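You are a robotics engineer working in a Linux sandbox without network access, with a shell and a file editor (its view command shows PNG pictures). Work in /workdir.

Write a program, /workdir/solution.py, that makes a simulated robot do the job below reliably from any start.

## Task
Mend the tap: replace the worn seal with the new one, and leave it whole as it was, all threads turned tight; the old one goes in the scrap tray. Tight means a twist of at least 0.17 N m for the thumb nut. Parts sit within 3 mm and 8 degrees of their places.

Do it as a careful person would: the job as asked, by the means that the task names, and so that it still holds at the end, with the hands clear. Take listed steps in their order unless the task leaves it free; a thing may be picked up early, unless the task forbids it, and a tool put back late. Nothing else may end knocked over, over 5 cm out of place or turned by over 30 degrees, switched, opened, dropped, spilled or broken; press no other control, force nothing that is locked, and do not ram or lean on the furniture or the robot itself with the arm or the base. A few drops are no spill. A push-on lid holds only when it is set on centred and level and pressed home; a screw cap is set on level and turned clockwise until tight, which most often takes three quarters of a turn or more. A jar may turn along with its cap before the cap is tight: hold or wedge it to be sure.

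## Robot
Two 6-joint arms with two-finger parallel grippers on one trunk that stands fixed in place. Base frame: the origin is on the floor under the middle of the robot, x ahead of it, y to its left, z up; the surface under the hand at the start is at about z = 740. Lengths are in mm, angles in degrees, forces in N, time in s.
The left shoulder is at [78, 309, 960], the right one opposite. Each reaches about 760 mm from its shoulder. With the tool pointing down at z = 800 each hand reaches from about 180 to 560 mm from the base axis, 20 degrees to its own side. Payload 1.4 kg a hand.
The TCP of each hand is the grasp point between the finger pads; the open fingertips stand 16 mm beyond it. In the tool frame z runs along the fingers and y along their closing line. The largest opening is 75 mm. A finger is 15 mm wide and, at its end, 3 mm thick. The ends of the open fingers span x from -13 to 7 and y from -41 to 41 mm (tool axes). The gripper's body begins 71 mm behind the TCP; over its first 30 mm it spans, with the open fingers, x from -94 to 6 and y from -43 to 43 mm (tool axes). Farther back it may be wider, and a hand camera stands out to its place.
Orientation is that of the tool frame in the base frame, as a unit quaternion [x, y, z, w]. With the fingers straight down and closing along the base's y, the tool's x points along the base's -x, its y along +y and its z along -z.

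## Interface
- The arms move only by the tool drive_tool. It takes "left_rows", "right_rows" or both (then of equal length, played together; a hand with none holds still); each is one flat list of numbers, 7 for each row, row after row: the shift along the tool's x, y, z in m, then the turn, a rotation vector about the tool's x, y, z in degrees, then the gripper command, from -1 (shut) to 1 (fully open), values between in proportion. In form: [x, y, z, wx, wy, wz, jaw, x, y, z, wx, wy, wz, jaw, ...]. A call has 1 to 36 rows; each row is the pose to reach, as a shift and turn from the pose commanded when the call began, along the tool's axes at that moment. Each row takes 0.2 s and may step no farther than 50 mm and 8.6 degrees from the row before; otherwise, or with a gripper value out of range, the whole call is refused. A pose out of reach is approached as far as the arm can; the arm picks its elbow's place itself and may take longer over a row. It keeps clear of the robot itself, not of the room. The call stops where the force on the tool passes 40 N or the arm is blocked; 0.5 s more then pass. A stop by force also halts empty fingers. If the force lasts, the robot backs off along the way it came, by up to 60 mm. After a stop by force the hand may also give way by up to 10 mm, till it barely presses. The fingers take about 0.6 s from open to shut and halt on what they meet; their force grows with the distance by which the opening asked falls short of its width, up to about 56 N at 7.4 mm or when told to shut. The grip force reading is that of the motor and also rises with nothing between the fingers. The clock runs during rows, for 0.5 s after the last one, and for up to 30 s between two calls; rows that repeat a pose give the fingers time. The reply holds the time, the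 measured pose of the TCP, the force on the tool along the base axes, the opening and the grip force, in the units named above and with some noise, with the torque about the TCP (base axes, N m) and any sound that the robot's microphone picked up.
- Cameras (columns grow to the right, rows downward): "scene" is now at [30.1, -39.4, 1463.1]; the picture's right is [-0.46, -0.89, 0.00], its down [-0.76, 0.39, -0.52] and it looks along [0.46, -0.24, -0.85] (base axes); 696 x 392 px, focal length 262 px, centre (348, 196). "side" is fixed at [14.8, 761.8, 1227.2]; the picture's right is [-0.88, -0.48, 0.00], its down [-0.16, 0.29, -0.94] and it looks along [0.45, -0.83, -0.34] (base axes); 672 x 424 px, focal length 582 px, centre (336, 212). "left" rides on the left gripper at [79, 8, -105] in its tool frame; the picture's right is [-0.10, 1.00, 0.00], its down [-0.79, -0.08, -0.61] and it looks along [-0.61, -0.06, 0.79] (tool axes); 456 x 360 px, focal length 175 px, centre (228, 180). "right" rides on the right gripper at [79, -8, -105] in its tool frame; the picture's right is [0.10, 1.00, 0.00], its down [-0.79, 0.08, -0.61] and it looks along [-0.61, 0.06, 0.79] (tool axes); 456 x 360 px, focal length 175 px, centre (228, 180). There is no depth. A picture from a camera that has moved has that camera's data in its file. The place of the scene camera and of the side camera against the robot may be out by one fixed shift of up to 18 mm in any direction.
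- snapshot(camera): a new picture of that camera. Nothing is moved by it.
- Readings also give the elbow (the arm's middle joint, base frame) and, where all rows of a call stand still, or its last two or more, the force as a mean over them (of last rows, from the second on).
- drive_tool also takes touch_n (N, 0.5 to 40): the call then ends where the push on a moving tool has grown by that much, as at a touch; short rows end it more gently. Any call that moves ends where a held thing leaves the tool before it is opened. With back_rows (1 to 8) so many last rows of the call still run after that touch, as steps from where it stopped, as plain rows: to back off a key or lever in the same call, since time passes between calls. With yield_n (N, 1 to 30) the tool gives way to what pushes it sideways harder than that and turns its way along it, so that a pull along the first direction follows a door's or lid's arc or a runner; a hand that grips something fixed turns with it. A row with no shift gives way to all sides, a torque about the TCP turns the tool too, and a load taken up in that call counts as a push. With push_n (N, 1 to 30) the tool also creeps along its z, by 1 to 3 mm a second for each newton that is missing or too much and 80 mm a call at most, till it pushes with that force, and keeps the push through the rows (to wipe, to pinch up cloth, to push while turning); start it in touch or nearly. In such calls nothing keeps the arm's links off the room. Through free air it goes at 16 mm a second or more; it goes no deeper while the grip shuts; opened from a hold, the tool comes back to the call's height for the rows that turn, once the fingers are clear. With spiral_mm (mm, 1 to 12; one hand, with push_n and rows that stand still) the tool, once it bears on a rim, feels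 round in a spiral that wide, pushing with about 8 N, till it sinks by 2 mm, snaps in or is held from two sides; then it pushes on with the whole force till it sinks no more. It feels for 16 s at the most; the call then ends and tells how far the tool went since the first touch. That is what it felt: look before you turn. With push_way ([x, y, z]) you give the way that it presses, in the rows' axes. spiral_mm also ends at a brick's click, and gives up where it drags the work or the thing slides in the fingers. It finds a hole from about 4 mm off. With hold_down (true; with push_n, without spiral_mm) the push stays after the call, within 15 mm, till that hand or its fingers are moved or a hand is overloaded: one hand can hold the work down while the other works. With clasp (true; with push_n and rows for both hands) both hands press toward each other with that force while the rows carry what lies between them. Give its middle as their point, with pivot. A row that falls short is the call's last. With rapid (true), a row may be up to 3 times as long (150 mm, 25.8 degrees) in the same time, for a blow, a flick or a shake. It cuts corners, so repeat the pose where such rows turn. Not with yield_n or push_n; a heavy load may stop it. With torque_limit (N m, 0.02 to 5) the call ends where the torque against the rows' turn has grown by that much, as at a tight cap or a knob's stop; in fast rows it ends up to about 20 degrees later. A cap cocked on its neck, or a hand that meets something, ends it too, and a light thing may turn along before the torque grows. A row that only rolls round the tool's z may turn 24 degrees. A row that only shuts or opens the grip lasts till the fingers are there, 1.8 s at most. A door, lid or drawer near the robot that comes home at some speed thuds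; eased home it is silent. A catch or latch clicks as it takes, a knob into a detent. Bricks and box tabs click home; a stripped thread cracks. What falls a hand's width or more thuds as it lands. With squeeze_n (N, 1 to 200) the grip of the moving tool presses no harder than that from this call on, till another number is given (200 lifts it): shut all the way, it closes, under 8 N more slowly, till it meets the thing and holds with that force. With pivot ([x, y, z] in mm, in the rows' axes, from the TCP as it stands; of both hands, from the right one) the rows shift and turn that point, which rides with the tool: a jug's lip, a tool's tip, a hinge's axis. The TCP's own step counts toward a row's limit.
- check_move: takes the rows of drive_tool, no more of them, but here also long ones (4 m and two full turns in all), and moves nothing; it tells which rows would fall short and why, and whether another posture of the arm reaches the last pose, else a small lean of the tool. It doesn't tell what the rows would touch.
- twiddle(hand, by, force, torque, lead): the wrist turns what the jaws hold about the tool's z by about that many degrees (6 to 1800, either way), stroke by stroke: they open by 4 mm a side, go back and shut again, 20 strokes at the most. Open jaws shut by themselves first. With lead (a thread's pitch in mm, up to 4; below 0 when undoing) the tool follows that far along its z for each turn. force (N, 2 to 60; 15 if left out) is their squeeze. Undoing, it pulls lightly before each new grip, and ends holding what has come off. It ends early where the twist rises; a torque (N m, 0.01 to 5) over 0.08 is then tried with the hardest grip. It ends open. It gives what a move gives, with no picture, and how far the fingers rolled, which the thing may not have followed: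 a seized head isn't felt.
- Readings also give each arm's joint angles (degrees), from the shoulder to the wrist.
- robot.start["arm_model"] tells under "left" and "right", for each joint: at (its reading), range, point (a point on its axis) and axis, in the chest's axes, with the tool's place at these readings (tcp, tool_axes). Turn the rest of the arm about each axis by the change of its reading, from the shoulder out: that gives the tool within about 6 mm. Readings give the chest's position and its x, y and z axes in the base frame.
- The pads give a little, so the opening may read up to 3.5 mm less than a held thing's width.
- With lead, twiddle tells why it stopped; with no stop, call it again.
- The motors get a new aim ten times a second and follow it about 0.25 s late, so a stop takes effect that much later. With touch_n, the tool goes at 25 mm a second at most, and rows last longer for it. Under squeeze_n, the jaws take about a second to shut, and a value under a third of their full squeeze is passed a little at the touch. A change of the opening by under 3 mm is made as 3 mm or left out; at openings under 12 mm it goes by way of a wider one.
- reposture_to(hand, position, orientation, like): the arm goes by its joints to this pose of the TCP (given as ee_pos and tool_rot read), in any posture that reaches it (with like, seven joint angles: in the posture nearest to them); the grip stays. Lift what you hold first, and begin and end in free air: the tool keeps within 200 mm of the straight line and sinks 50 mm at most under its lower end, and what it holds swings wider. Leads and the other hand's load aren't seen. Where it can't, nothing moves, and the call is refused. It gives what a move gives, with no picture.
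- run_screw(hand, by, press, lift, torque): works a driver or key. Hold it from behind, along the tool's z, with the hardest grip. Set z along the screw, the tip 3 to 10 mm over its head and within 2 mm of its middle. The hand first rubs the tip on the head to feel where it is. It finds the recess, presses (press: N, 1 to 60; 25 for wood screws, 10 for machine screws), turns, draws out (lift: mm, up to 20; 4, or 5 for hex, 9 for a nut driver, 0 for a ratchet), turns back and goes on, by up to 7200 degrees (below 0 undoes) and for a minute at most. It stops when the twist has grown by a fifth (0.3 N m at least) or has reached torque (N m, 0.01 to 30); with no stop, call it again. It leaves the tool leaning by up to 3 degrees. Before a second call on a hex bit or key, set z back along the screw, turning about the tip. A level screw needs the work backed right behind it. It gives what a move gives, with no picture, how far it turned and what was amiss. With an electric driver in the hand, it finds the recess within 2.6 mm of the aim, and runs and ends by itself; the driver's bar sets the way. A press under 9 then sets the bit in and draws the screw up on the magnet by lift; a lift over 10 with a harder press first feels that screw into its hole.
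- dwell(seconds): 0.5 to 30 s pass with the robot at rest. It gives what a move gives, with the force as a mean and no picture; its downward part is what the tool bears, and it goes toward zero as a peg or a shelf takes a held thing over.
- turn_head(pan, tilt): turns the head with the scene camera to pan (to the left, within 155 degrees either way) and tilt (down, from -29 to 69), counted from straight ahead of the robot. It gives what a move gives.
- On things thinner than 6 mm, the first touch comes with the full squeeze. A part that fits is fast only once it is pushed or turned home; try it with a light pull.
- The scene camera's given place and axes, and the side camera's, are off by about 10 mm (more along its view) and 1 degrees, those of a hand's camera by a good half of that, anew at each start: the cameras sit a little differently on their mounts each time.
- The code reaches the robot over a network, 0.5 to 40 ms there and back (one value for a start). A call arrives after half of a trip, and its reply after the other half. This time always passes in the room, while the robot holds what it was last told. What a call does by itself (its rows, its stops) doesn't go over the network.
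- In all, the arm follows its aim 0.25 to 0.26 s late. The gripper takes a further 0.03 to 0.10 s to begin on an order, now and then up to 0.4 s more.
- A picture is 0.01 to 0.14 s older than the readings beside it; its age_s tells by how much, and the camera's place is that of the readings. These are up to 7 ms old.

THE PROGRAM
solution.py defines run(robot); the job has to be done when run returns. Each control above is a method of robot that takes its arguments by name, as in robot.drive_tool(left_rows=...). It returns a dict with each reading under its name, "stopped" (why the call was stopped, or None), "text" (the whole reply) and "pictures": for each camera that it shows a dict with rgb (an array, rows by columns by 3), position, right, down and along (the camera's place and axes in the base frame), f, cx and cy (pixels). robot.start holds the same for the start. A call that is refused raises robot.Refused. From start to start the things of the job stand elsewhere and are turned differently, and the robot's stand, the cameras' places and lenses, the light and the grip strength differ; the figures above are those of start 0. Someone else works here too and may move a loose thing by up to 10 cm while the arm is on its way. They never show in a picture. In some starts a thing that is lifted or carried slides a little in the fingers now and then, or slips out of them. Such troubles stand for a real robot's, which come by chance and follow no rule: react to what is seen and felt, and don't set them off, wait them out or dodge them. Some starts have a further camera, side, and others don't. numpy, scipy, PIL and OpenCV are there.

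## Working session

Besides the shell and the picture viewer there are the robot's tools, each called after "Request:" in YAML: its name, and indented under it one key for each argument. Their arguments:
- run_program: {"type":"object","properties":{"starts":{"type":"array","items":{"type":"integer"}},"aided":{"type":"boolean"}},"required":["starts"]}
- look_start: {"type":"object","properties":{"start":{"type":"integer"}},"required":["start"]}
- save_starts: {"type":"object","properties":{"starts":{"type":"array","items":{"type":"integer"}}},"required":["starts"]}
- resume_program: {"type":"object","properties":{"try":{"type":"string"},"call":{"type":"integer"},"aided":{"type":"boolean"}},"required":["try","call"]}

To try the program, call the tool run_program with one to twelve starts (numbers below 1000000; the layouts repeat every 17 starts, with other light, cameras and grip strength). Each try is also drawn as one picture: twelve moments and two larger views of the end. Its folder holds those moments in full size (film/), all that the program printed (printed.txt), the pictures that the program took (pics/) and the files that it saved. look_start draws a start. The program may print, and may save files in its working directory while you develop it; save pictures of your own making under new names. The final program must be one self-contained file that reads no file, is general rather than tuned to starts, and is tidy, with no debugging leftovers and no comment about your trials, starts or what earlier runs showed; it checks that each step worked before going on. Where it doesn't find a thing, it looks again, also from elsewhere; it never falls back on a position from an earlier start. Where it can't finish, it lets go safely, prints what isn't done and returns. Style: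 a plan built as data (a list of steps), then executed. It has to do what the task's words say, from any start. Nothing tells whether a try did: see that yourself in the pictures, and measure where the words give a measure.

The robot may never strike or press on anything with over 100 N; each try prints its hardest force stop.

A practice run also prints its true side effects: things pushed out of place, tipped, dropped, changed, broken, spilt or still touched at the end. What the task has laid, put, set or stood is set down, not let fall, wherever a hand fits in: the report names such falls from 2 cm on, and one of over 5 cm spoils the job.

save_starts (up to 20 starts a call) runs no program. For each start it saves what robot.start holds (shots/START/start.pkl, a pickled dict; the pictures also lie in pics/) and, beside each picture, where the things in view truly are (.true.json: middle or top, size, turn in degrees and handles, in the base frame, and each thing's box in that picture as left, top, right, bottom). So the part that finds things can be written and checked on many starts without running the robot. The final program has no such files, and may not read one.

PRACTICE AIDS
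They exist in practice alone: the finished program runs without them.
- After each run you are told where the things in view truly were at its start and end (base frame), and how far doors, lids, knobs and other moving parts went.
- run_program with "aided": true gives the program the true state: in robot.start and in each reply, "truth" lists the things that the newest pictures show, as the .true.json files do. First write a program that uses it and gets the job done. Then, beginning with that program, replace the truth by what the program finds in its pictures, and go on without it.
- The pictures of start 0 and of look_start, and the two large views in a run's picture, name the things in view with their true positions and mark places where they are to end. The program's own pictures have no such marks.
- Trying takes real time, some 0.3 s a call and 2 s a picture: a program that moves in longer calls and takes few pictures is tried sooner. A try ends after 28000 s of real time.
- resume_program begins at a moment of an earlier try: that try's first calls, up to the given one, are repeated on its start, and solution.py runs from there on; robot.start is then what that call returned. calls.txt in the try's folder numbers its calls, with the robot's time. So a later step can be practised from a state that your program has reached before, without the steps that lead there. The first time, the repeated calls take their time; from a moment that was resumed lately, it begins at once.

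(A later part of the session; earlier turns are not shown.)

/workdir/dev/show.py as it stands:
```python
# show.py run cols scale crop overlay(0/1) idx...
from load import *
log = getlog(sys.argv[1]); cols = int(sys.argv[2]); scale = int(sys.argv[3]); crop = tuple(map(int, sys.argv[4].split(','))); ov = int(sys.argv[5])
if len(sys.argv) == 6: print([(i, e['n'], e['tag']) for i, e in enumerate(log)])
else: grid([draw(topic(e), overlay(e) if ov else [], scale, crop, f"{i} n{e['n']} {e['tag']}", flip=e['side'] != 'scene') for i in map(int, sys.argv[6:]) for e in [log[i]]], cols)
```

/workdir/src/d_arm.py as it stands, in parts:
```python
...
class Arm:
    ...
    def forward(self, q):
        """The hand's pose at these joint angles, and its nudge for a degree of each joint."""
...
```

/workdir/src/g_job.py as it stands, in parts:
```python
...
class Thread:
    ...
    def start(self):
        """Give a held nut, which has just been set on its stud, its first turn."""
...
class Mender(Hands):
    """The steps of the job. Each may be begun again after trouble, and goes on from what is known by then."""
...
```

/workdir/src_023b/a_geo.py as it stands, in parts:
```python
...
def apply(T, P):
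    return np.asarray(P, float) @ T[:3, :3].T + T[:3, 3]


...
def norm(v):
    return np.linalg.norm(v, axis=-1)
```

```bash
cd /workdir; sed -n 328,372p runs/024_start77/printed.txt | cut -c1-200; echo; sed -n 551,582p runs/024_start68/printed.txt | cut -c1-200
```

```text
[229 516s]    move r [ -53. -135.   84.] miss [-0.3  2.2  1.7  0.2  0.4  0.3] F [-11.7  -8.8  -1.6] load 0.0 q3 37
[230 523s]    move r [-227. -486.  221.] miss [-0.3  0.7  2.  -0.2 -0.3  0.2] F [ 5.4 -0.6  3.4] load 0.0 q3 108
[231 531s]    move l [ -64. -126.   85.] miss [-1.9 -0.4 -1.1  0.   0.5 -0.1] F [0.7 0.  3.1] load 0.0 q3 95
[232 531s] look#35 l jump [-2.8  2.  -6.4] b0.65/55 s0.90/305 f0.87/177 stand [0.3 0.6 0.4]
[232 531s]    right nut [ -52.6 -127.8   12.2] [-123.2    8.5  123.2] moved [ 0.  -0.4  0. ] score 0.95 true-est [-0.5  0.7  0.8] yaw -6 tilt 90
[233 534s]    move l [ -64. -126.   38.] miss [-1.1 -0.4 -0.8  0.3  0.3 -0. ] F [1.1 0.1 2.6] load 0.0 q3 97
[234 534s] look#36 l jump [ 0.6 -0.5 -1.1] b0.86/42 s0.77/304 b0.86/42 s0.79/303 b0.86/42 s0.78/302 f0.81/63 stand [0.2 0.7 0.4]
[234 534s]    right nut [ -52.4 -127.5   12.3] [-123.3    8.3  123.3] moved [0.2 0.4 0.1] score 0.51 true-est [-0.7  0.4  0.7] yaw -6 tilt 90
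[235 538s]    move l [ -63. -126.   18.] miss [ 0.  -0.2  0.6 -0.1 -0.2  0. ] F [-0.4 -1.6  3.9] load 0.0 q3 98
[236 538s] look#37 l jump [ 0.5 -0.2 -0.1] b0.97/37 s0.68/299 b0.97/37 s0.71/294 b0.97/37 s0.71/294 f0.78/27 stand [0.1 0.7 0.4]
[236 538s]    right nut [ -52.5 -127.9   12.3] [-123.3    8.3  123.3] moved [-0.1 -0.4 -0.1] score 0.58 true-est [-0.6  0.8  0.7] yaw -6 tilt 90
[237 541s]    settle True 1 from [-0.5  1.1  0.8] to [-0.6  0.6  0.8 -0.2  0.1  0.7]
[239 543s]    settle True 2 from [ 0.5 -0.5  4.6] to [ 0.7  0.  -0.9  0.1 -0.3 -0.1]
[241 545s]    grip 0 24.0 41.5 shift [-0.  0. -0.]
[242 545s] look#38 l jump [ 0.1  0.1 -0.6] b0.97/34 s0.72/294 b0.97/34 s0.72/293 b0.97/34 s0.77/290 f0.86/22 stand [0.  0.7 0.4]
[242 545s]    right nut [ -52.8 -127.6   12.2] [-124.     8.3  122.7] moved [-0.4  0.  -0. ] score 0.46 true-est [-0.3  0.6 -0.1] yaw -7 tilt 90
[242 545s]    right nut [ -53.  -127.6   12.3] [-123.9    8.3  122.7] moved [-0.6  0.1 -0. ] score 0.48 true-est [-0.1  0.5 -0.2] yaw -7 tilt 90
[242 545s]    right nut [ -51.8 -127.8   12.3] [-127.2    8.5  119.5] moved [ 0.6 -0.1 -0. ] score 0.45 true-est [-1.3  0.7  0.2] yaw -7 tilt 90
[243 549s]    move l [ -63. -126.   33.] miss [ 0.1  0.  -0.4 -0.1 -0.2 -0.1] F [-1.3  1.4 -5.7] load 0.4 q3 98
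[244 550s]    move l [ -63. -126.   37.] miss [ 0.5 -0.4 -0.2 -0.1 -0.2 -0.1] F [-1.8  0.6 -5.7] load 0.4 q3 98
[245 550s] look#39 l jump [-0.1  0.3 -0.8] b0.73/51 s0.80/306 b0.73/51 s0.80/305 b0.73/51 s0.80/305 f0.84/81 stand [0.  0.7 0.4]
[245 550s]    right nut [ -52.  -127.9   35.4] [-123.5    8.3  123.3] moved [ 0.  -0.1  0.1] score 0.52 true-est [-1.1  0.8  0.6] yaw -7 tilt 90
[245 550s]    right nut [ -52.2 -127.8   35.8] [-123.6    8.3  123.1] moved [-0.2 -0.   0.5] score 0.47 true-est [-0.9  0.7  0.3] yaw -7 tilt 90
[245 550s]    right nut [ -51.  -128.    36.2] [-128.8    8.7  118. ] moved [ 1.  -0.2  0.8] score 0.51 true-est [-2.1  0.9  0.5] yaw -7 tilt 90
[246 557s]    move l [ -62. -126.  176.] miss [ 1.2 -0.6 -1.  -0.2 -0.3 -0.1] F [ 0.3  1.2 -4.4] load 0.4 q3 83
[248 566s]    move l [-75. 195.  86.] miss [-1.   1.2 -0.5  0.6 -0.   0.1] F [ 0.8 -0.5  2.3] load 0.4 q3 91
[249 566s] look#40 l jump [ 7.  -1.2  9.5] b1.00/61 s0.98/220 f0.95/40 stand [-0.1  0.8  0.4]
[249 566s]    right nut [-68.6 197.3  84.7] [ 12.9  11.  -91.4] moved [0.1 0.1 0. ] score 0.94 true-est [ 0.8 -1.2  1.6] yaw 64 tilt 15
[250 569s]    move l [-75. 195.  32.] miss [-0.8  0.2  0.   0.2  0.  -0.1] F [-0.3 -1.1  2.5] load 0.4 q3 93
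[251 569s] look#41 l jump [ 0.3  0.3 -0.1] b1.00/52 s0.95/94 f0.00/0 stand [-0.1  0.8  0.4]
[251 569s]    right nut [-75.3 197.6  21.5] [ 11.4  10.9 -91.9] moved [0. 0. 0.] score 0.92 true-est [ 0.4 -1.6  1.7] yaw 63 tilt 14
[252 570s]    move l [-75. 195.  17.] miss [-0.8  0.2 -0.2  0.  -0.  -0. ] F [ 0.5 -0.5  1.5] load 0.4 q3 93
[253 572s]    move l [-75. 195.   9.] miss [ 0.6  0.1  2.1  0.1 -0.4 -0.1] F [-7.4 -4.4  3.7] load 0.0 q3 93
[255 574s]    grip 42 42.0 0.0 shift [ 0.3 -0.2  0.4]
[256 576s]    move l [-74. 195.  38.] miss [-1.1 -0.4 -2.7 -0.1  0.4 -0. ] F [ 2.7  1.2 -4.4] load 0.0 q3 93
[257 578s]    move l [-75. 194. 105.] miss [-0.6 -0.2 -0.7 -0.1  0.2  0. ] F [-0.6 -0.5 -3.1] load 0.0 q3 90
[258 584s]    move l [-74. 197.  83.] miss [ 1.5 -2.2  1.6 -0.3 -0.2 -0.2] F [-0.2  0.7  3.1] load 0.0 q3 96
[259 584s] look#42 l jump [-4.4  3.5 -2.3] b0.99/78 s0.97/257 f0.89/141 r0.20/20 stand [-0.1  0.3  0.4]
[259 584s] SEARCH scan new seal (array([ 44.2, 227.2,   0. ]), 'lean', 0, 'to', 0) 0.97 true-est [-1.2 -2.2  0. ] yaw 163 tilt 0
[259 584s] SEARCH scan left nut (array([-74.4, 196.9,   0. ]), 'lean', 0, 'to', 0) 0.95 true-est [ 0.4 -1.9  0. ] yaw 61 tilt 0
[259 584s]    right nut [  0.2 -45.7  96.1] [0.  0.  0.4] moved [ 0.  -0.   3.1] score 0.38 true-est [-48.2 176.7 -96.1] yaw 81 tilt 0
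[259 584s]    right nut [  0.1 -45.7  98.7] [-0.  -0.   0.4] moved [-0.  -0.  -1.3] score 0.58 true-est [-48.1 176.7 -98.7] yaw 81 tilt 0
[259 584s]    right nut [  -0.3 -267.     4. ] [ 0.   0.  -0.2] moved [ 0. -0.  0.] score 0.0 true-est [-47.7 398.   -4. ] yaw 81 tilt 0
[259 584s] SEARCH find right nut (array([-48.2, 132.6,   0. ]), 'lean', 0, 'to', 0) 0.95 true-est [ 0.2 -1.6  0. ] yaw 81 tilt 0
[260 590s]    move l [-48. 133.  83.] miss [-1.   1.4  0.1 -0.1  0.1  0.1] F [-9.6  3.   0.7] load 0.0 q3 87

[314 704s] FOUND right nut [-174.17 -308.42    4.  ] lean 180 None 
[314 704s] RECOVERED the right hand was stopped: forced drop
[314 704s] RIGHTING right nut 180 ('right', 'tilts', 38, 38, 'goal', array([ -91.05, -186.97,   15.41]), 'lean', 104)
[315 731s]    move r [-175. -310.   79.] miss [1.1 0.2 0.4 0.1 0.1 0.1] F [-2.2  0.2 -3.5] load 0.0 q3 127
[316 735s]    move r [-174. -308.   85.] miss [ 0.5  0.1  0.7  0.  -0.2  0.2] F [5.  0.2 0. ] load 0.0 q3 158
[317 735s] look#64 r jump [-1.1 -1.5  3.5] b0.95/86 s0.87/358 f0.90/188 stand [ 0.5 -1.  -0. ]
[317 735s]    right nut [-172.5 -308.5    4. ] [   0. -180.    0.] moved [ 1.6 -0.1 -0. ] score 0.68 
[318 737s]    move r [-173. -308.   18.] miss [ 2.3 -4.  64.  -0.3 -1.2  0.3] F [-0.8  0.   3.7] load 0.0 q3 160
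[319 737s] look#65 r jump [-1.7  0.8 -1.3] b0.90/87 s0.90/354 f0.85/188 stand [ 0.4 -0.7 -0.1]
[319 737s]    right nut [-173.5 -309.1    3.9] [   0.1 -180.     0. ] moved [-1.  -0.7 -0.1] score 0.56 
[329 746s]    settle False 10 from [ 1.5 -2.5 62.8] to [-14.7   4.6  59.3  -0.3  -0.4   0.2]
[330 749s]    move r [-174. -309.    5.] miss [ 6.1  3.5 78.4 -0.9 -2.4  1.1] F [0.3 2.1 4.2] load 0.0 q3 161
[331 749s] look#66 r jump [1.  0.5 0.9] b0.98/84 s0.93/352 f0.86/187 stand [ 0.3 -0.5 -0.1]
[331 749s]    right nut [-174.  -309.5    3.9] [ -0. 180.   0.] moved [-0.4 -0.3  0. ] score 0.56 
[337 755s]    settle False 6 from [ 4.3  5.6 79.3] to [-32.5   8.2  76.4  -0.9  -1.3  -0.7]
[347 763s]    settle False 10 from [-29.1   7.   80.4] to [-32.7   8.2  78.3  -1.   -1.6  -0.7]
unscrew the right nut: the fingers do not get round the right nut
[348 766s]    move r [-207. -301.  170.] miss [ 62.6 -20.8 166.7 -15.8 -23.5   2.4] F [ 0.6 -2.7 -3.6] load 0.0 q3 129
[349 774s]    move r [-174. -309.   71.] miss [ 92.8 -44.5 187.8 -15.2 -21.8   0.7] F [-5.2  1.6 -3.2] load 0.0 q3 100
unscrew the right nut: the right hand is held up
[350 778s]    move r [-174. -309.   71.] miss [ 95.4 -45.9 195.4 -15.5 -23.    1.7] F [-0.8  0.7  2.7] load 0.0 q3 99
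unscrew the right nut: the right hand is held up
[351 782s]    move r [-174. -309.   71.] miss [ 95.9 -45.1 193.9 -15.5 -23.2   1.8] F [0.7 1.9 4.2] load 0.0 q3 100
unscrew the right nut: the right hand is held up
[352 786s]    move r [-174. -309.   71.] miss [ 96.1 -45.8 194.3 -15.4 -22.9   1.6] F [-1.4  0.3  1.8] load 0.0 q3 99
unscrew the right nut: the right hand is held up
[353 789s]    move r [-189. -333.  219.] miss [ 44.   -7.9 175.3 -15.4 -23.5   1.8] F [2.7 0.3 4.7] load 0.0 q3 78
clearing the right hand: the right hand is held up
Not done unscrew right nut
[353 789s] END real 1558
                                                                                                                                                                                                        
```

```bash
cd /workdir; grep -E "^ *31[4-9]|^ *32[01]" runs/024_start68/calls.txt | cut -c1-300; cd dev; python3 - <<'EOF'
from load import *
S=pickle.load(open('/workdir/shots/0/start.pkl','rb'))
print(S['arm_model']['right']['range'], S['arm_model']['right']['point'])
R=pickle.load(open('/workdir/runs/024_start68/raw.pkl','rb'))
for r in R:
    if 314<r['n']<322: print(r['n'], r['cmds'][-1], r['q'])
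import collections
mx=[]
for d in glob.glob('/workdir/runs/02[2-4]_*/raw.pkl'):
    for r in pickle.load(open(d,'rb')):
        mx.append((r['q'][2], np.abs(r['q']-r['cmds'][-1]).max(), d[14:26], r['n'], r['q'].round(0)))
mx.sort(key=lambda m:-m[0])
seen=set()
for m in mx:
    if m[2] not in seen and m[0]>115: seen.add(m[2]); print(m)
EOF
```

```text
314 704.6 s snapshot
315 730.6 s drive_tool
316 735.0 s drive_tool
317 735.0 s snapshot
318 736.6 s drive_tool
319 736.6 s snapshot
320 738.1 s drive_tool
321 739.3 s drive_tool
[[-148.0, 173.0], [-88.0, 118.0], [0.0, 0.0], [2.0, 175.0], [-88.0, 88.0], [2.0, 178.0], [-118.0, 118.0]] [[60.0, -300.0, -40.9], [77.6, -290.4, 0.0], [77.6, -290.4, 0.0], [121.5, -266.6, 259.2], [342.7, -146.4, 275.0], [377.6, -127.5, 201.1], [342.8, -146.1, 165.7]]
315 [-13.32   8.93 126.38  39.55  89.51   1.69] [-13.66  10.17 127.15  39.21  90.16   2.27]
316 [-20.17 -19.94 158.95   5.26  76.92 -14.66] [-19.72 -18.92 158.18   5.83  77.37 -14.23]
318 [-18.28   6.1  166.93 -27.22  79.02 -12.49] [-19.72 -16.51 159.64   0.61  77.37 -14.23]
320 [-17.46   0.25 169.66 -24.04  79.95 -11.57] [-19.78 -21.22 161.78   2.19  77.43 -14.17]
321 [-16.36   1.56 170.72 -26.13  80.98 -10.48] [-19.3  -21.22 162.65   2.26  78.15 -13.67]
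(np.float64(166.8768150944286), np.float64(65.24991513192627), '024_start68/', 345, array([-20., -30., 167.,   6.,  79., -13.]))
(np.float64(153.92950854502132), np.float64(1.7153117866711955), '023_start67/', 97, array([  4.,   8., 154., -12.,  90.,  -2.]))
(np.float64(150.89927091086517), np.float64(0.8590624453337288), '024_start72/', 535, array([ 38.,  15., 151., -21.,  90.,  -1.]))
(np.float64(149.5611181547137), np.float64(0.2894869250383181), '023_start62/', 106, array([ 14.,  11., 150.,  -8.,  88.,  -2.]))
(np.float64(148.6199370834421), np.float64(1.7423775569645574), '023_start58/', 181, array([ 25.,  12., 149., -11.,  90.,   2.]))
(np.float64(148.0208310311168), np.float64(1.402487770787113), '022_start50/', 136, array([  4.,  11., 148.,  -3.,  90.,  -2.]))
(np.float64(146.56585598947527), np.float64(0.8582689244232462), '024_start84/', 426, array([  5.,  11., 147.,   0.,  91.,  -1.]))
(np.float64(143.41456361384635), np.float64(1.032376741506221), '022_start45/', 376, array([ 15.,  13., 143.,   2.,  89.,  -2.]))
(np.float64(141.99522144751217), np.float64(0.930438820699953), '022_start46/', 258, array([  7.,  14., 142.,   8.,  92.,  -4.]))
(np.float64(140.89964854975773), np.float64(1.5615150884431266), '022_start41/', 164, array([ 26.,  16., 141.,  -0.,  90.,   2.]))
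(np.float64(140.07898339358044), np.float64(2.0394622238082913), '023_start66/', 97, array([ 13.,  19., 140.,  -9.,  90.,  -4.]))
(np.float64(138.96081664888936), np.float64(1.067980636424732), '024_start79/', 390, array([ 16.,  16., 139.,   5.,  89.,  -2.]))
(np.float64(138.4620137626993), np.float64(1.649225583924128), '023_start53/', 195, array([ 12.,  19., 138.,  -4.,  89.,  -1.]))
(np.float64(138.08429948013313), np.float64(0.2423612100565231), '024_start75/', 491, array([ 24.,  18., 138.,   5.,  90.,  -0.]))
(np.float64(136.48915828566294), np.float64(1.9283558346219087), '023_start54/', 97, array([ 12.,  22., 136.,  -4.,  90.,   1.]))
(np.float64(136.4875293095094), np.float64(1.6472979473362646), '023_start55/', 104, array([  2.,  21., 136.,  -1.,  89.,   1.]))
(np.float64(135.2941597620744), np.float64(1.008771428974466), '024_start69/', 386, array([  0.,  18., 135.,   5.,  89.,  -3.]))
(np.float64(135.09371722058708), np.float64(0.6250873636794623), '022_start35/', 313, array([  0.,  18., 135.,   5.,  89.,  -3.]))
(np.float64(134.8428423740676), np.float64(1.543221707256894), '023_start51/', 185, array([ 12.,  21., 135.,  -0.,  89.,   2.]))
(np.float64(134.79853362304954), np.float64(0.9870591966226172), '023_start52/', 286, array([  0.,  18., 135.,   5.,  88.,  -2.]))
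(np.float64(132.66500900771862), np.float64(1.1841423626843373), '023_start59/', 120, array([ 21.,  26., 133., -15., 100.,  16.]))
(np.float64(131.86920875896325), np.float64(1.701021674313104), '023_start60/', 107, array([  3.,  22., 132.,  -6.,  90.,   2.]))
(np.float64(131.8689536672231), np.float64(0.5776808788167003), '022_start38/', 179, array([ 36.,  25., 132., -15.,  90.,  -1.]))
(np.float64(129.98007753461013), np.float64(1.16791753212879), '022_start43/', 688, array([ 33.,  30., 130., -26.,  91.,  -2.]))
(np.float64(129.5464993495942), np.float64(0.7001282202958947), '022_start36/', 186, array([ 12.,  19., 130.,  10.,  88.,  -1.]))
(np.float64(128.20651904732807), np.float64(1.2560776576911046), '022_start34/', 173, array([ 12.,  25., 128.,   9.,  89.,   2.]))
(np.float64(127.87632719771769), np.float64(1.3713310889935713), '022_start37/', 475, array([ 12.,  25., 128.,  10.,  90.,   2.]))
(np.float64(127.50460041103169), np.float64(1.5213982802011525), '024_start71/', 204, array([ 11.,  25., 128.,   9.,  89.,   1.]))
(np.float64(125.0001776837414), np.float64(0.36277470037189796), '023_start61/', 114, array([ 15.,  27., 125.,  -2.,  88.,  -0.]))
(np.float64(124.03535247431351), np.float64(1.59488364025934), '022_start42/', 174, array([ 25.,  30., 124.,  -7.,  90.,  -2.]))
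(np.float64(123.35925509320732), np.float64(1.6245279700261044), '024_start77/', 288, array([ 11.,  26., 123.,   4.,  90.,   3.]))
(np.float64(121.06732179284903), np.float64(0.7638402052012516), '024_start76/', 335, array([ 10.,  27., 121.,  12.,  87.,  -1.]))
(np.float64(120.98267093822747), np.float64(1.9002173520724917), '024_start78/', 680, array([ 31.,  30., 121.,  -8.,  88.,   1.]))
(np.float64(118.50365479187376), np.float64(1.2456178736880297), '022_start44/', 97, array([ 15.,  26., 119.,  13.,  88.,  -1.]))
```

```bash
cd /workdir/dev; python3 - <<'EOF'
from t15 import *
mx=[]
for d in glob.glob('/workdir/runs/02[2-4]_*/raw.pkl'):
    k=int(d.split('start')[1].split('/')[0])
    m=Mender(R(pickle.load(open(f"/workdir/shots/{k % 17}/start.pkl", 'rb'))))
    for r in pickle.load(open(d,'rb')):
        a=getattr(m,r['side']); T=a.forward(r['q'])[0]; c=apply(T,(79,0,-114))
        mx.append((norm(c[:2]-a.pivots[0][:2]).round(), c.round(), np.abs(r['q']-r['cmds'][-1]).max().round(1), d[14:26], r['n'], r['q'].round(0)))
mx.sort(key=lambda m:m[0])
seen={}
for m in mx[:400]:
    seen[m[3]]=seen.get(m[3],0)+1
    if seen[m[3]]<(30 if '68' in m[3] else 2): print(*m)
EOF
```

```text
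92.0 [ 141. -345.  870.] 61.9 024_start68/ 342 [-20. -30. 167.   6.  79. -13.]
92.0 [ 141. -345.  870.] 63.0 024_start68/ 343 [-20. -30. 167.   6.  79. -13.]
92.0 [ 141. -345.  870.] 64.1 024_start68/ 344 [-20. -30. 167.   6.  79. -13.]
92.0 [ 141. -345.  870.] 65.2 024_start68/ 345 [-20. -30. 167.   6.  79. -13.]
92.0 [ 141. -345.  870.] 66.4 024_start68/ 346 [-20. -30. 167.   6.  79. -13.]
92.0 [ 141. -345.  870.] 67.5 024_start68/ 347 [-20. -30. 167.   6.  79. -13.]
93.0 [ 141. -345.  870.] 58.5 024_start68/ 339 [-20. -30. 167.   6.  79. -13.]
93.0 [ 141. -345.  870.] 59.7 024_start68/ 340 [-20. -30. 167.   6.  79. -13.]
93.0 [ 141. -345.  870.] 60.8 024_start68/ 341 [-20. -30. 167.   6.  79. -13.]
94.0 [ 143. -345.  870.] 56.7 024_start68/ 338 [-20. -30. 167.   6.  79. -13.]
95.0 [ 144. -346.  870.] 56.6 024_start68/ 337 [-20. -30. 167.   5.  79. -13.]
96.0 [ 144. -346.  870.] 54.7 024_start68/ 336 [-20. -30. 167.   5.  79. -13.]
103.0 [ 151. -348.  870.] 48.9 024_start68/ 334 [-19. -28. 166.   3.  79. -13.]
103.0 [ 151. -348.  870.] 51.5 024_start68/ 335 [-19. -28. 166.   3.  79. -13.]
108.0 [ 156. -348.  873.] 45.6 024_start68/ 333 [-19. -28. 165.   3.  79. -13.]
113.0 [ 162. -351.  870.] 30.2 024_start68/ 322 [-19. -21. 163.   2.  78. -14.]
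113.0 [ 161. -351.  870.] 31.5 024_start68/ 323 [-19. -21. 163.   2.  78. -14.]
113.0 [ 161. -351.  870.] 32.6 024_start68/ 324 [-19. -21. 163.   2.  78. -14.]
113.0 [ 161. -351.  870.] 33.7 024_start68/ 325 [-19. -21. 163.   2.  78. -14.]
113.0 [ 161. -351.  870.] 34.8 024_start68/ 326 [-19. -21. 163.   2.  78. -14.]
113.0 [ 161. -351.  870.] 35.9 024_start68/ 327 [-19. -21. 163.   2.  78. -14.]
113.0 [ 161. -351.  870.] 37.0 024_start68/ 328 [-19. -21. 163.   2.  78. -14.]
113.0 [ 161. -351.  870.] 38.1 024_start68/ 329 [-19. -21. 163.   2.  78. -14.]
115.0 [ 162. -352.  871.] 28.4 024_start68/ 321 [-19. -21. 163.   2.  78. -14.]
118.0 [ 166. -351.  876.] 42.4 024_start68/ 332 [-19. -25. 163.   2.  79. -13.]
120.0 [ 167. -355.  874.] 26.2 024_start68/ 320 [-20. -21. 162.   2.  77. -14.]
126.0 [ 173. -356.  882.] 1.0 024_start68/ 316 [-20. -19. 158.   6.  77. -14.]
131.0 [ 177. -358.  872.] 27.8 024_start68/ 318 [-20. -17. 160.   1.  77. -14.]
131.0 [ 180. -353.  871.] 42.1 024_start68/ 330 [-18. -18. 161.  -1.  78. -13.]
145.0 [ 186. -373. 1068.] 1.1 023_start51/ 12 [-18.  -8. 112.  68.  86. -17.]
146.0 [ 186. -374. 1067.] 1.3 023_start61/ 12 [-19.  -9. 112.  67.  85. -17.]
146.0 [ 184. -378. 1079.] 0.7 024_start69/ 12 [-20.  -9. 110.  70.  85. -18.]
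147.0 [ 184.  378. 1073.] 0.9 024_start72/ 528 [-21.  -7. 111.  69.  87. -16.]
148.0 [ 188.  374. 1077.] 1.0 022_start38/ 98 [-18.  -7. 109.  70.  87. -16.]
148.0 [ 185.  378. 1081.] 2.6 022_start37/ 557 [-19.  -8. 109.  70.  87. -17.]
148.0 [ 186.  379. 1076.] 1.0 024_start71/ 607 [-20.  -8. 110.  69.  87. -17.]
149.0 [ 188. -377. 1074.] 0.7 024_start85/ 138 [-19.  -8. 110.  68.  86. -17.]
149.0 [ 188.  377. 1075.] 1.1 023_start55/ 110 [-19.  -6. 109.  70.  86. -16.]
149.0 [ 180.  387. 1073.] 1.6 022_start46/ 540 [-18.  -8. 112.  69.  89. -23.]
149.0 [ 188.  378. 1076.] 1.0 023_start54/ 103 [-19.  -6. 109.  70.  87. -16.]
150.0 [ 190. -374. 1068.] 1.2 022_start34/ 11 [-18.  -7. 111.  68.  86. -17.]
151.0 [ 188. -380. 1077.] 0.8 023_start66/ 12 [-18.  -7. 110.  70.  88. -19.]
151.0 [ 189. -377. 1069.] 1.0 022_start42/ 11 [-18.  -8. 111.  67.  87. -18.]
152.0 [ 190. -379. 1062.] 1.2 022_start36/ 11 [-18.  -8. 112.  66.  85. -19.]
152.0 [ 190. -378. 1072.] 1.0 022_start35/ 11 [-19.  -7. 110.  68.  85. -18.]
153.0 [213. 286. 955.] 0.8 022_start50/ 12 [  3.   1. 130.  39.  91.   4.]
154.0 [214. 289. 896.] 0.8 023_start67/ 92 [  5.  -8. 148.  10.  90.  -1.]
154.0 [ 192. -379. 1066.] 1.0 023_start59/ 12 [-18.  -7. 111.  67.  87. -19.]
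154.0 [ 194. -375. 1063.] 0.9 024_start78/ 12 [-18.  -7. 112.  65.  85. -17.]
155.0 [ 192.  381. 1068.] 1.0 023_start52/ 108 [-18.  -8. 111.  66.  86. -20.]
155.0 [ 196. -375. 1065.] 1.3 022_start45/ 11 [-19.  -6. 111.  66.  87. -16.]
155.0 [ 194. -378. 1069.] 1.0 024_start76/ 12 [-17.  -7. 111.  67.  86. -19.]
156.0 [ 193.  380. 1067.] 1.0 023_start62/ 110 [-18.  -8. 111.  66.  85. -20.]
156.0 [ 194. -380. 1072.] 0.9 023_start53/ 12 [-18.  -8. 110.  67.  85. -19.]
157.0 [ 196. -378. 1063.] 0.9 024_start79/ 12 [-18.  -6. 111.  65.  87. -17.]
157.0 [ 197. -376. 1065.] 1.1 022_start44/ 11 [-18.  -7. 111.  66.  85. -17.]
157.0 [217. 290. 989.] 1.7 024_start84/ 99 [  5. -18. 132.  35.  90.  -2.]
157.0 [ 194. -383. 1070.] 0.8 024_start77/ 15 [-17.  -8. 111.  66.  88. -20.]
158.0 [ 198. -377. 1067.] 1.2 022_start41/ 195 [-18.  -8. 111.  64.  87. -17.]
158.0 [ 196. -380. 1059.] 1.3 022_start43/ 11 [-17.  -7. 113.  64.  88. -19.]
159.0 [ 196. -382. 1069.] 0.8 024_start94/ 12 [-17.  -8. 111.  65.  88. -20.]
159.0 [ 196.  382. 1071.] 1.0 024_start75/ 117 [-18.  -7. 110.  66.  87. -19.]
160.0 [ 201.  374. 1064.] 1.1 023_start60/ 113 [-17.  -9. 111.  62.  87. -16.]
160.0 [ 197.  382. 1069.] 1.0 023_start58/ 104 [-19.  -6. 110.  66.  88. -18.]
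```

```bash
cd /workdir/dev; python3 - <<'EOF'
from t15 import *
mx=[]
for d in glob.glob('/workdir/runs/02[2-4]_*/raw.pkl'):
    k=int(d.split('start')[1].split('/')[0])
    if k==68: continue
    m=Mender(R(pickle.load(open(f"/workdir/shots/{k % 17}/start.pkl", 'rb'))))
    for r in pickle.load(open(d,'rb')):
        a=getattr(m,r['side']); T=a.forward(r['q'])[0]; c=apply(T,(79,0,-114))
        if c[2]<872: mx.append((norm(c[:2]-a.pivots[0][:2]).round(), c.round(), np.abs(r['q']-r['cmds'][-1]).max().round(1), d[14:26], r['n'], r['q'].round(0)))
mx.sort(key=lambda m:m[0])
seen={}
for m in mx[:150]:
    seen[m[3]]=seen.get(m[3],0)+1
    if seen[m[3]]<2: print(*m)
EOF
sed -n 635,670p ../runs/024_start75/printed.txt | cut -c1-200
```

```text
154.0 [214. 292. 830.] 0.2 023_start67/ 98 [  4.   8. 154. -12.  90.  -2.]
155.0 [215. 292. 859.] 0.7 022_start50/ 133 [  5.   6. 148.   3.  91.  -2.]
157.0 [217. 290. 849.] 1.1 024_start84/ 421 [  5.  10. 147.   2.  91.  -2.]
161.0 [221. 294. 871.] 0.8 022_start46/ 254 [  6.  10. 141.  13.  92.  -4.]
164.0 [220. 261. 851.] 0.9 023_start62/ 101 [ 14.   6. 149.  -2.  89.  -2.]
171.0 [226. 259. 860.] 1.1 022_start45/ 374 [ 15.  10. 143.   6.  88.  -2.]
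178.0 [ 219. -221.  850.] 0.9 023_start58/ 178 [ 25.   7. 148.  -5.  90.   2.]
185.0 [ 207. -187.  812.] 1.0 024_start72/ 533 [ 38.  15. 151. -21.  90.  -1.]
185.0 [238. 249. 849.] 1.1 024_start79/ 390 [ 16.  16. 139.   5.  89.  -2.]
185.0 [ 225. -217.  871.] 0.8 022_start41/ 539 [ 25.   8. 140.   7.  89.   2.]
187.0 [231. 224. 850.] 1.2 024_start75/ 487 [ 24.  17. 138.   6.  90.  -0.]
[460 856s]    left nut [-89.6  -2.9   0. ] [ 0.3  0.2 54.7] moved [ 0.4 -0.2  0. ] score 0.52 true-est [ 1.5  0.9 -0. ] yaw -9 tilt 180
[460 856s]    left nut [-89.7  -2.8  -0. ] [ 0.8  0.6 54.7] moved [ 0.3 -0.1  0. ] score 0.5 true-est [1.6 0.9 0. ] yaw -9 tilt 180
[461 859s]    move l [-89.  -3.  36.] miss [-12.1 -10.  -16.3  -2.8   4.   -2.1] F [-3.   4.4  2.8] load 0.4 q3 103
[462 861s]    move l [-89.  -3.  36.] miss [-13.8 -12.7 -15.5  -3.6   4.7  -2.6] F [-4.8  5.4 -0.5] load 2.4 q3 103
[463 863s]    move l [-89.  -3.  36.] miss [-13.6 -19.1 -13.7  -5.3   4.9  -2.9] F [-0.3  0.3 -2.2] load 4.4 q3 103
[464 866s]    move l [-89.  -3.  36.] miss [ -4.8 -27.9 -10.2  -7.    2.9  -3. ] F [ 1.7  0.1 -5.3] load 7.4 q3 103
[465 868s]    move l [-89.  -3.  36.] miss [  2.2 -34.7   0.8  -8.3   1.4  -3.1] F [ 0.8 -0.5 -4. ] load 10.4 q3 102
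[466 871s]    move l [-89.  -3.  40.] miss [-10.2 -25.3 -19.1  -6.4   3.9  -3.9] F [ 4.4 -5.7  0.8] load 0.4 q3 103
[467 871s] look#98 l jump [-1.5 -1.8 -1.1] b0.93/68 s0.89/165 f0.00/0 stand [-0.4 -0.7  0.5]
[467 871s]    left nut [-103.   -31.7    4. ] [-4.2  6.8 50.4] moved [-0.1 -0.1  0. ] score 0.56 true-est [ 2.4 -0.2 -0.9] yaw -13 tilt 172
[467 871s]    left nut [-102.7  -31.9    4.7] [-4.8  6.3 50.4] moved [ 0.3 -0.3  0.7] score 0.59 true-est [ 2.2 -0.  -1.6] yaw -13 tilt 172
[467 871s]    left nut [-102.3  -32.     5.2] [-8.7  2.7 50.7] moved [ 0.7 -0.4  1.2] score 0.67 true-est [ 2.5 -0.2 -2.1] yaw -13 tilt 172
[468 876s]    move l [-101.  -30.  170.] miss [-10.1 -14.2 -23.5  -2.3   5.   -1.7] F [-2.7  1.7 -4.5] load 0.4 q3 86
[469 880s]    move l [  1.  46. 132.] miss [ -9.  -15.  -20.5  -3.7   4.2  -1.2] F [ 2.2 -3.2  5.5] load 0.4 q3 71
screw the left nut: the left hand is held up
[470 882s]    move l [ -8.  31. 172.] miss [ 2.1  0.2  1.8 -0.  -0.5  0.3] F [ 0.  -1.1 -3.5] load 0.4 q3 59
[471 882s] look#99 l jump [-0.2  0.3  1.3] b1.00/84 s0.91/245 f0.88/196 stand [-0.3 -0.5  0.5]
[471 882s]    left nut [ -8.8  29.7 160.8] [-0.7  5.8 80.9] moved [-0.  -0.1 -0. ] score 0.43 true-est [ 2.3  0.7 -2.7] yaw 17 tilt 169
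[471 882s]    left nut [ -9.4  29.8 160.7] [-0.3  6.5 80.9] moved [-0.6 -0.1 -0.1] score 0.5 true-est [ 2.8  0.7 -2.6] yaw 17 tilt 169
[471 882s]    left nut [-11.5  29.5 160.9] [ 3.1 11.8 80.6] moved [-2.7 -0.3  0.1] score 0.54 true-est [ 4.1  0.8 -2.8] yaw 17 tilt 169
[472 888s]    move l [-88. 179.  89.] miss [ 0.9  0.2  1.2  0.1 -0.3 -0.2] F [ 5.3 -3.7 -0.5] load 0.4 q3 122
[473 888s] look#100 l jump [1.4 2.6 1.8] b0.94/128 s0.96/243 f0.88/17 stand [-0.4 -0.7  0.5]
[473 888s]    left nut [-87.6 182.7  77. ] [-0.2 -0.8 48.4] moved [-0.1 -0.1 -0. ] score 0.54 true-est [ 2.7 -0.7 -2. ] yaw -15 tilt 174
[473 888s]    left nut [-87.9 182.9  77.3] [-0.4 -1.  48.4] moved [-0.3  0.   0.2] score 0.57 true-est [ 3.  -0.9 -2.3] yaw -15 tilt 174
[473 888s]    left nut [-88.8 183.4  78.3] [-0.8 -1.3 48.4] moved [-1.3  0.5  1.3] score 0.54 true-est [ 4.  -1.4 -3.3] yaw -15 tilt 174
[474 890s]    move l [-88. 179.  34.] miss [-1.5  0.1 -0.6 -0.2  0.3  0. ] F [1.1 0.5 1.9] load 0.4 q3 127
[475 890s] look#101 l jump [ 0.1  0.5 -0.9] b0.88/101 s0.95/132 f0.00/0 stand [-0.5 -0.6  0.5]
[475 890s]    left nut [-91.5 180.4  18.5] [-0.   0.4 48.7] moved [-0.1 -0.1 -0. ] score 0.57 true-est [ 2.5 -0.5 -2.5] yaw -15 tilt 173
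[475 890s]    left nut [-91.7 180.6  18.8] [-0.4  0.1 48.7] moved [-0.3  0.   0.2] score 0.61 true-est [ 2.7 -0.6 -2.8] yaw -15 tilt 173
[475 890s]    left nut [-92.6 181.   19.8] [-0.8 -0.2 48.7] moved [-1.1  0.5  1.2] score 0.61 true-est [ 3.7 -1.1 -3.8] yaw -15 tilt 173
[476 893s]    move l [-88. 180.  19.] miss [-1.5  0.5 -1.2  0.1 -0.1  0.1] F [1.6 0.  2.7] load 0.4 q3 129
[477 894s]    move l [-88. 180.  12.] miss [-2.6  0.5  4.5  0.1  0.1  0. ] F [-2.2  1.4 10.4] load 0.0 q3 129
[479 896s]    grip 42 42.5 0.1 shift [-0.2  0.1  0. ]
[480 898s]    move l [-91. 180.  36.] miss [ 0.9 -0.4 -0.7  0.   0.1 -0. ] F [-0.2 -0.2 -3.9] load 0.0 q3 127
[481 898s] look#102 l jump [ 0.5 -0.2  0.1] b0.82/98 s0.99/134 f0.00/0 stand [-0.5 -0.7  0.5]
[481 898s]    left nut [-91.3 180.8   0. ] [ 0.   0.  48.6] moved [1.4 0.3 0. ] score 0.58 true-est [ 1.3 -1.8 -0. ] yaw -14 tilt 180
```

```bash
cd /workdir; sed -n 568,636p runs/024_start75/printed.txt | grep -v "left nut \[" | cut -c1-180; cd dev; python3 show.py 24_75 3 1 0,0,456,360 1 93 94 95 96 97 98
```

```text
[398 768s] ===== 9 screw left nut real 1717
[398 768s] PLAN left nut None
[398 768s] PLAN left nut ('left', 'yaw', -18, 'tilt', 18, 'goal', array([-0.2 , 45.55, 93.  ]), 27, 'hand yaw', 9)
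[398 768s] PLAN left nut ('left', 'yaw', -4, 'tilt', 18, 'goal', array([-0.2 , 45.55, 93.  ]), 13, 'hand yaw', 9)
[398 768s] PLAN left nut ('left', 'yaw', -32, 'tilt', 18, 'goal', array([-0.2 , 45.55, 93.  ]), 41, 'hand yaw', 9)
[398 768s] PLAN left nut ('left', 'yaw', -31, 'tilt', 18, 'goal', array([-0.2 , 45.55, 93.  ]), 40, 'hand yaw', 9)
[398 768s] PLAN left nut ('left', 'yaw', -28, 'tilt', 18, 'goal', array([-0.2 , 45.55, 93.  ]), 36, 'hand yaw', 9)
[398 768s] PLAN left nut ('left', 'yaw', -88, 'tilt', 25, 'goal', array([-90.,   0.,   0.]), 55, 'hand yaw', -33)
[399 770s]    move r [  1.   1. 173.] miss [ 0.5  0.5  1.1  0.1 -0.2 -0. ] F [-1.  -0.1 -4.9] load 0.0 q3 70
[400 776s]    move r [-117. -376.  218.] miss [ 1.  -0.8  2.1 -0.5 -0.4  0.2] F [ 6.5 -0.6  3. ] load 0.0 q3 109
[401 782s]    move l [27. 97. 85.] miss [-1.9  2.7 -2.7  0.3  0.6  0.4] F [-7.9  4.6 -0.2] load 0.0 q3 91
[402 782s] look#86 l jump [4.  1.5 2. ] b1.00/77 s0.94/289 f0.80/95 stand [ 0.2 -0.4  0.6]
[403 784s]    move l [28. 97. 30.] miss [ 0.7 -1.2 -1.1 -0.1 -0.1 -0.2] F [0.5 0.1 2.8] load 0.0 q3 95
[404 784s] look#87 l jump [ 0.4 -0.6 -0.5] b1.00/63 s0.88/195 f0.00/0 stand [ 0.1 -0.4  0.6]
[405 786s]    move l [28. 97. 17.] miss [ 1.6 -1.   4.6 -0.4 -0.2 -0.1] F [3.4 0.9 5.8] load 0.0 q3 95
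[406 786s] look#88 l jump [-0.  -0.3 -0.2] b1.00/54 s0.85/199 f0.00/0 stand [ 0.1 -0.4  0.6]
[410 791s]    settle True 4 from [-0.2 -0.8  4.4] to [-0.9 -1.1  1.  -0.5  0.5 -1.2]
[417 799s]    settle True 7 from [ 0.8 -1.8  5. ] to [-0.6  0.1  1.6 -0.4  1.  -0.7]
[419 801s]    grip 0 23.7 41.9 shift [-4.   1.8 -0.1]
[420 801s] look#89 l jump [ 0.8 -0.9  1.3] b1.00/64 s0.83/157 f0.00/0 stand [-0.  -0.5  0.7]
[421 804s]    move l [24. 98. 34.] miss [  1.5   3.6 -13.1   2.5  -0.3  -0.2] F [-3.8  3.3 -1.8] load 0.4 q3 93
[422 806s]    move l [24. 98. 35.] miss [  0.9   1.5 -12.5   2.5  -0.4  -0.5] F [ 4.6 -0.8 -2.5] load 2.4 q3 93
[423 807s]    move l [24. 98. 35.] miss [ 4.8 -2.2 -5.5  1.5 -1.5 -0.6] F [ 7.4 -1.6 -1.7] load 4.4 q3 93
[424 809s]    move l [24. 98. 39.] miss [  1.4  -0.9 -10.7   1.9  -0.8  -0.6] F [ 3.2 -0.8 -0.7] load 0.4 q3 93
[425 809s] look#90 l jump [ 0.6  1.3 -0.7] b1.00/66 s0.88/177 f0.00/0 stand [-0.1 -0.4  0.7]
[426 813s]    move l [ 26.  98. 137.] miss [  2.1   0.4 -13.4   0.9   0.6  -0. ] F [-2.7  0.8 -4.3] load 0.4 q3 80
[427 818s]    move l [-92.   1.  88.] miss [ -1.8   0.4 -10.4   1.4  -0.3   0.3] F [0.3 0.8 2.5] load 0.4 q3 112
[428 818s] look#91 l jump [-8.3 -1.5 -1.4] b0.81/74 s0.93/254 f0.88/98 stand [-0.1 -0.5  0.6]
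[429 821s]    move l [-91.   1.  40.] miss [-0.5  4.3 -4.5  0.8  0.1 -0.1] F [-5.7  4.5  0.8] load 0.4 q3 113
[430 821s] look#92 l jump [ 0.6  0.5 -0.6] b0.87/76 s0.88/229 f0.00/0 stand [-0.2 -0.6  0.6]
[431 824s]    move l [-91.   1.  25.] miss [ 1.9  0.5 -0.9  0.2 -0.1  0.1] F [ 0.6 -0.4  2.8] load 0.4 q3 113
[432 825s]    move l [-91.   1.  17.] miss [ 1.5  0.4 -0.8  0.3  0.1  0.1] F [0.3 1.1 5.6] load 0.0 q3 113
[434 827s]    grip 42 41.8 0.1 shift [ 0.1  0.2 -0.1]
[435 829s]    move l [-90.   2.  31.] miss [ 1.1 -1.1 -1.9  0.1  0.1  0. ] F [-0.8  1.1 -4.4] load 0.0 q3 112
[436 829s] look#93 l jump [ 0.2 -1.1 -0.5] b0.90/78 s0.90/249 f0.00/0 stand [-0.2 -0.6  0.5]
[436 829s] PLAN left nut ('left', 'yaw', -18, 'tilt', 18, 'goal', array([-0.67, 45.38, 93.  ]), 81, 'hand yaw', 9)
[437 831s]    move l [-88.  -1.  88.] miss [ 0.6 -0.6 -0.5  0.1  0.1  0. ] F [-1.6  1.7 -4.3] load 0.0 q3 106
[438 834s]    move l [-89.   1.  84.] miss [ 1.9  0.8 -1.3  0.3 -0.1  0.3] F [1.8 1.1 2.5] load 0.0 q3 100
[439 834s] look#94 l jump [-0.6 -1.   0.5] b0.91/97 s0.95/261 f0.90/90 stand [-0.3 -0.6  0.5]
[440 836s]    move l [-89.   0.  30.] miss [-0.1  0.1 -1.2  0.1 -0.  -0.4] F [ 0.7 -0.5  2.1] load 0.0 q3 105
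[441 836s] look#95 l jump [-0.1  0.1 -0.6] b0.91/78 s0.93/205 f0.00/0 stand [-0.3 -0.6  0.5]
[442 838s]    move l [-89.   0.  17.] miss [ 2.1 -1.8  2.8 -0.  -0.6  0.1] F [-0.1 -0.1  7. ] load 0.0 q3 105
[443 838s] look#96 l jump [-0.3 -0.1 -0.3] b0.90/72 s0.91/181 f0.00/0 stand [-0.3 -0.7  0.5]
[447 843s]    settle True 4 from [ 0.8 -0.6  2.6] to [ 1.  -0.4  2.1  0.4 -0.2  0.7]
[457 854s]    settle False 10 from [ 2.3 -1.9  6. ] to [ 1.8 -1.   3.5  1.4  0.2  0.6]
[459 856s]    grip 0 23.7 42.0 shift [-1.7 -2.4 -0.4]
[460 856s] look#97 l jump [0.1 0.2 0.9] b0.90/72 s0.88/156 f0.00/0 stand [-0.4 -0.7  0.5]
```

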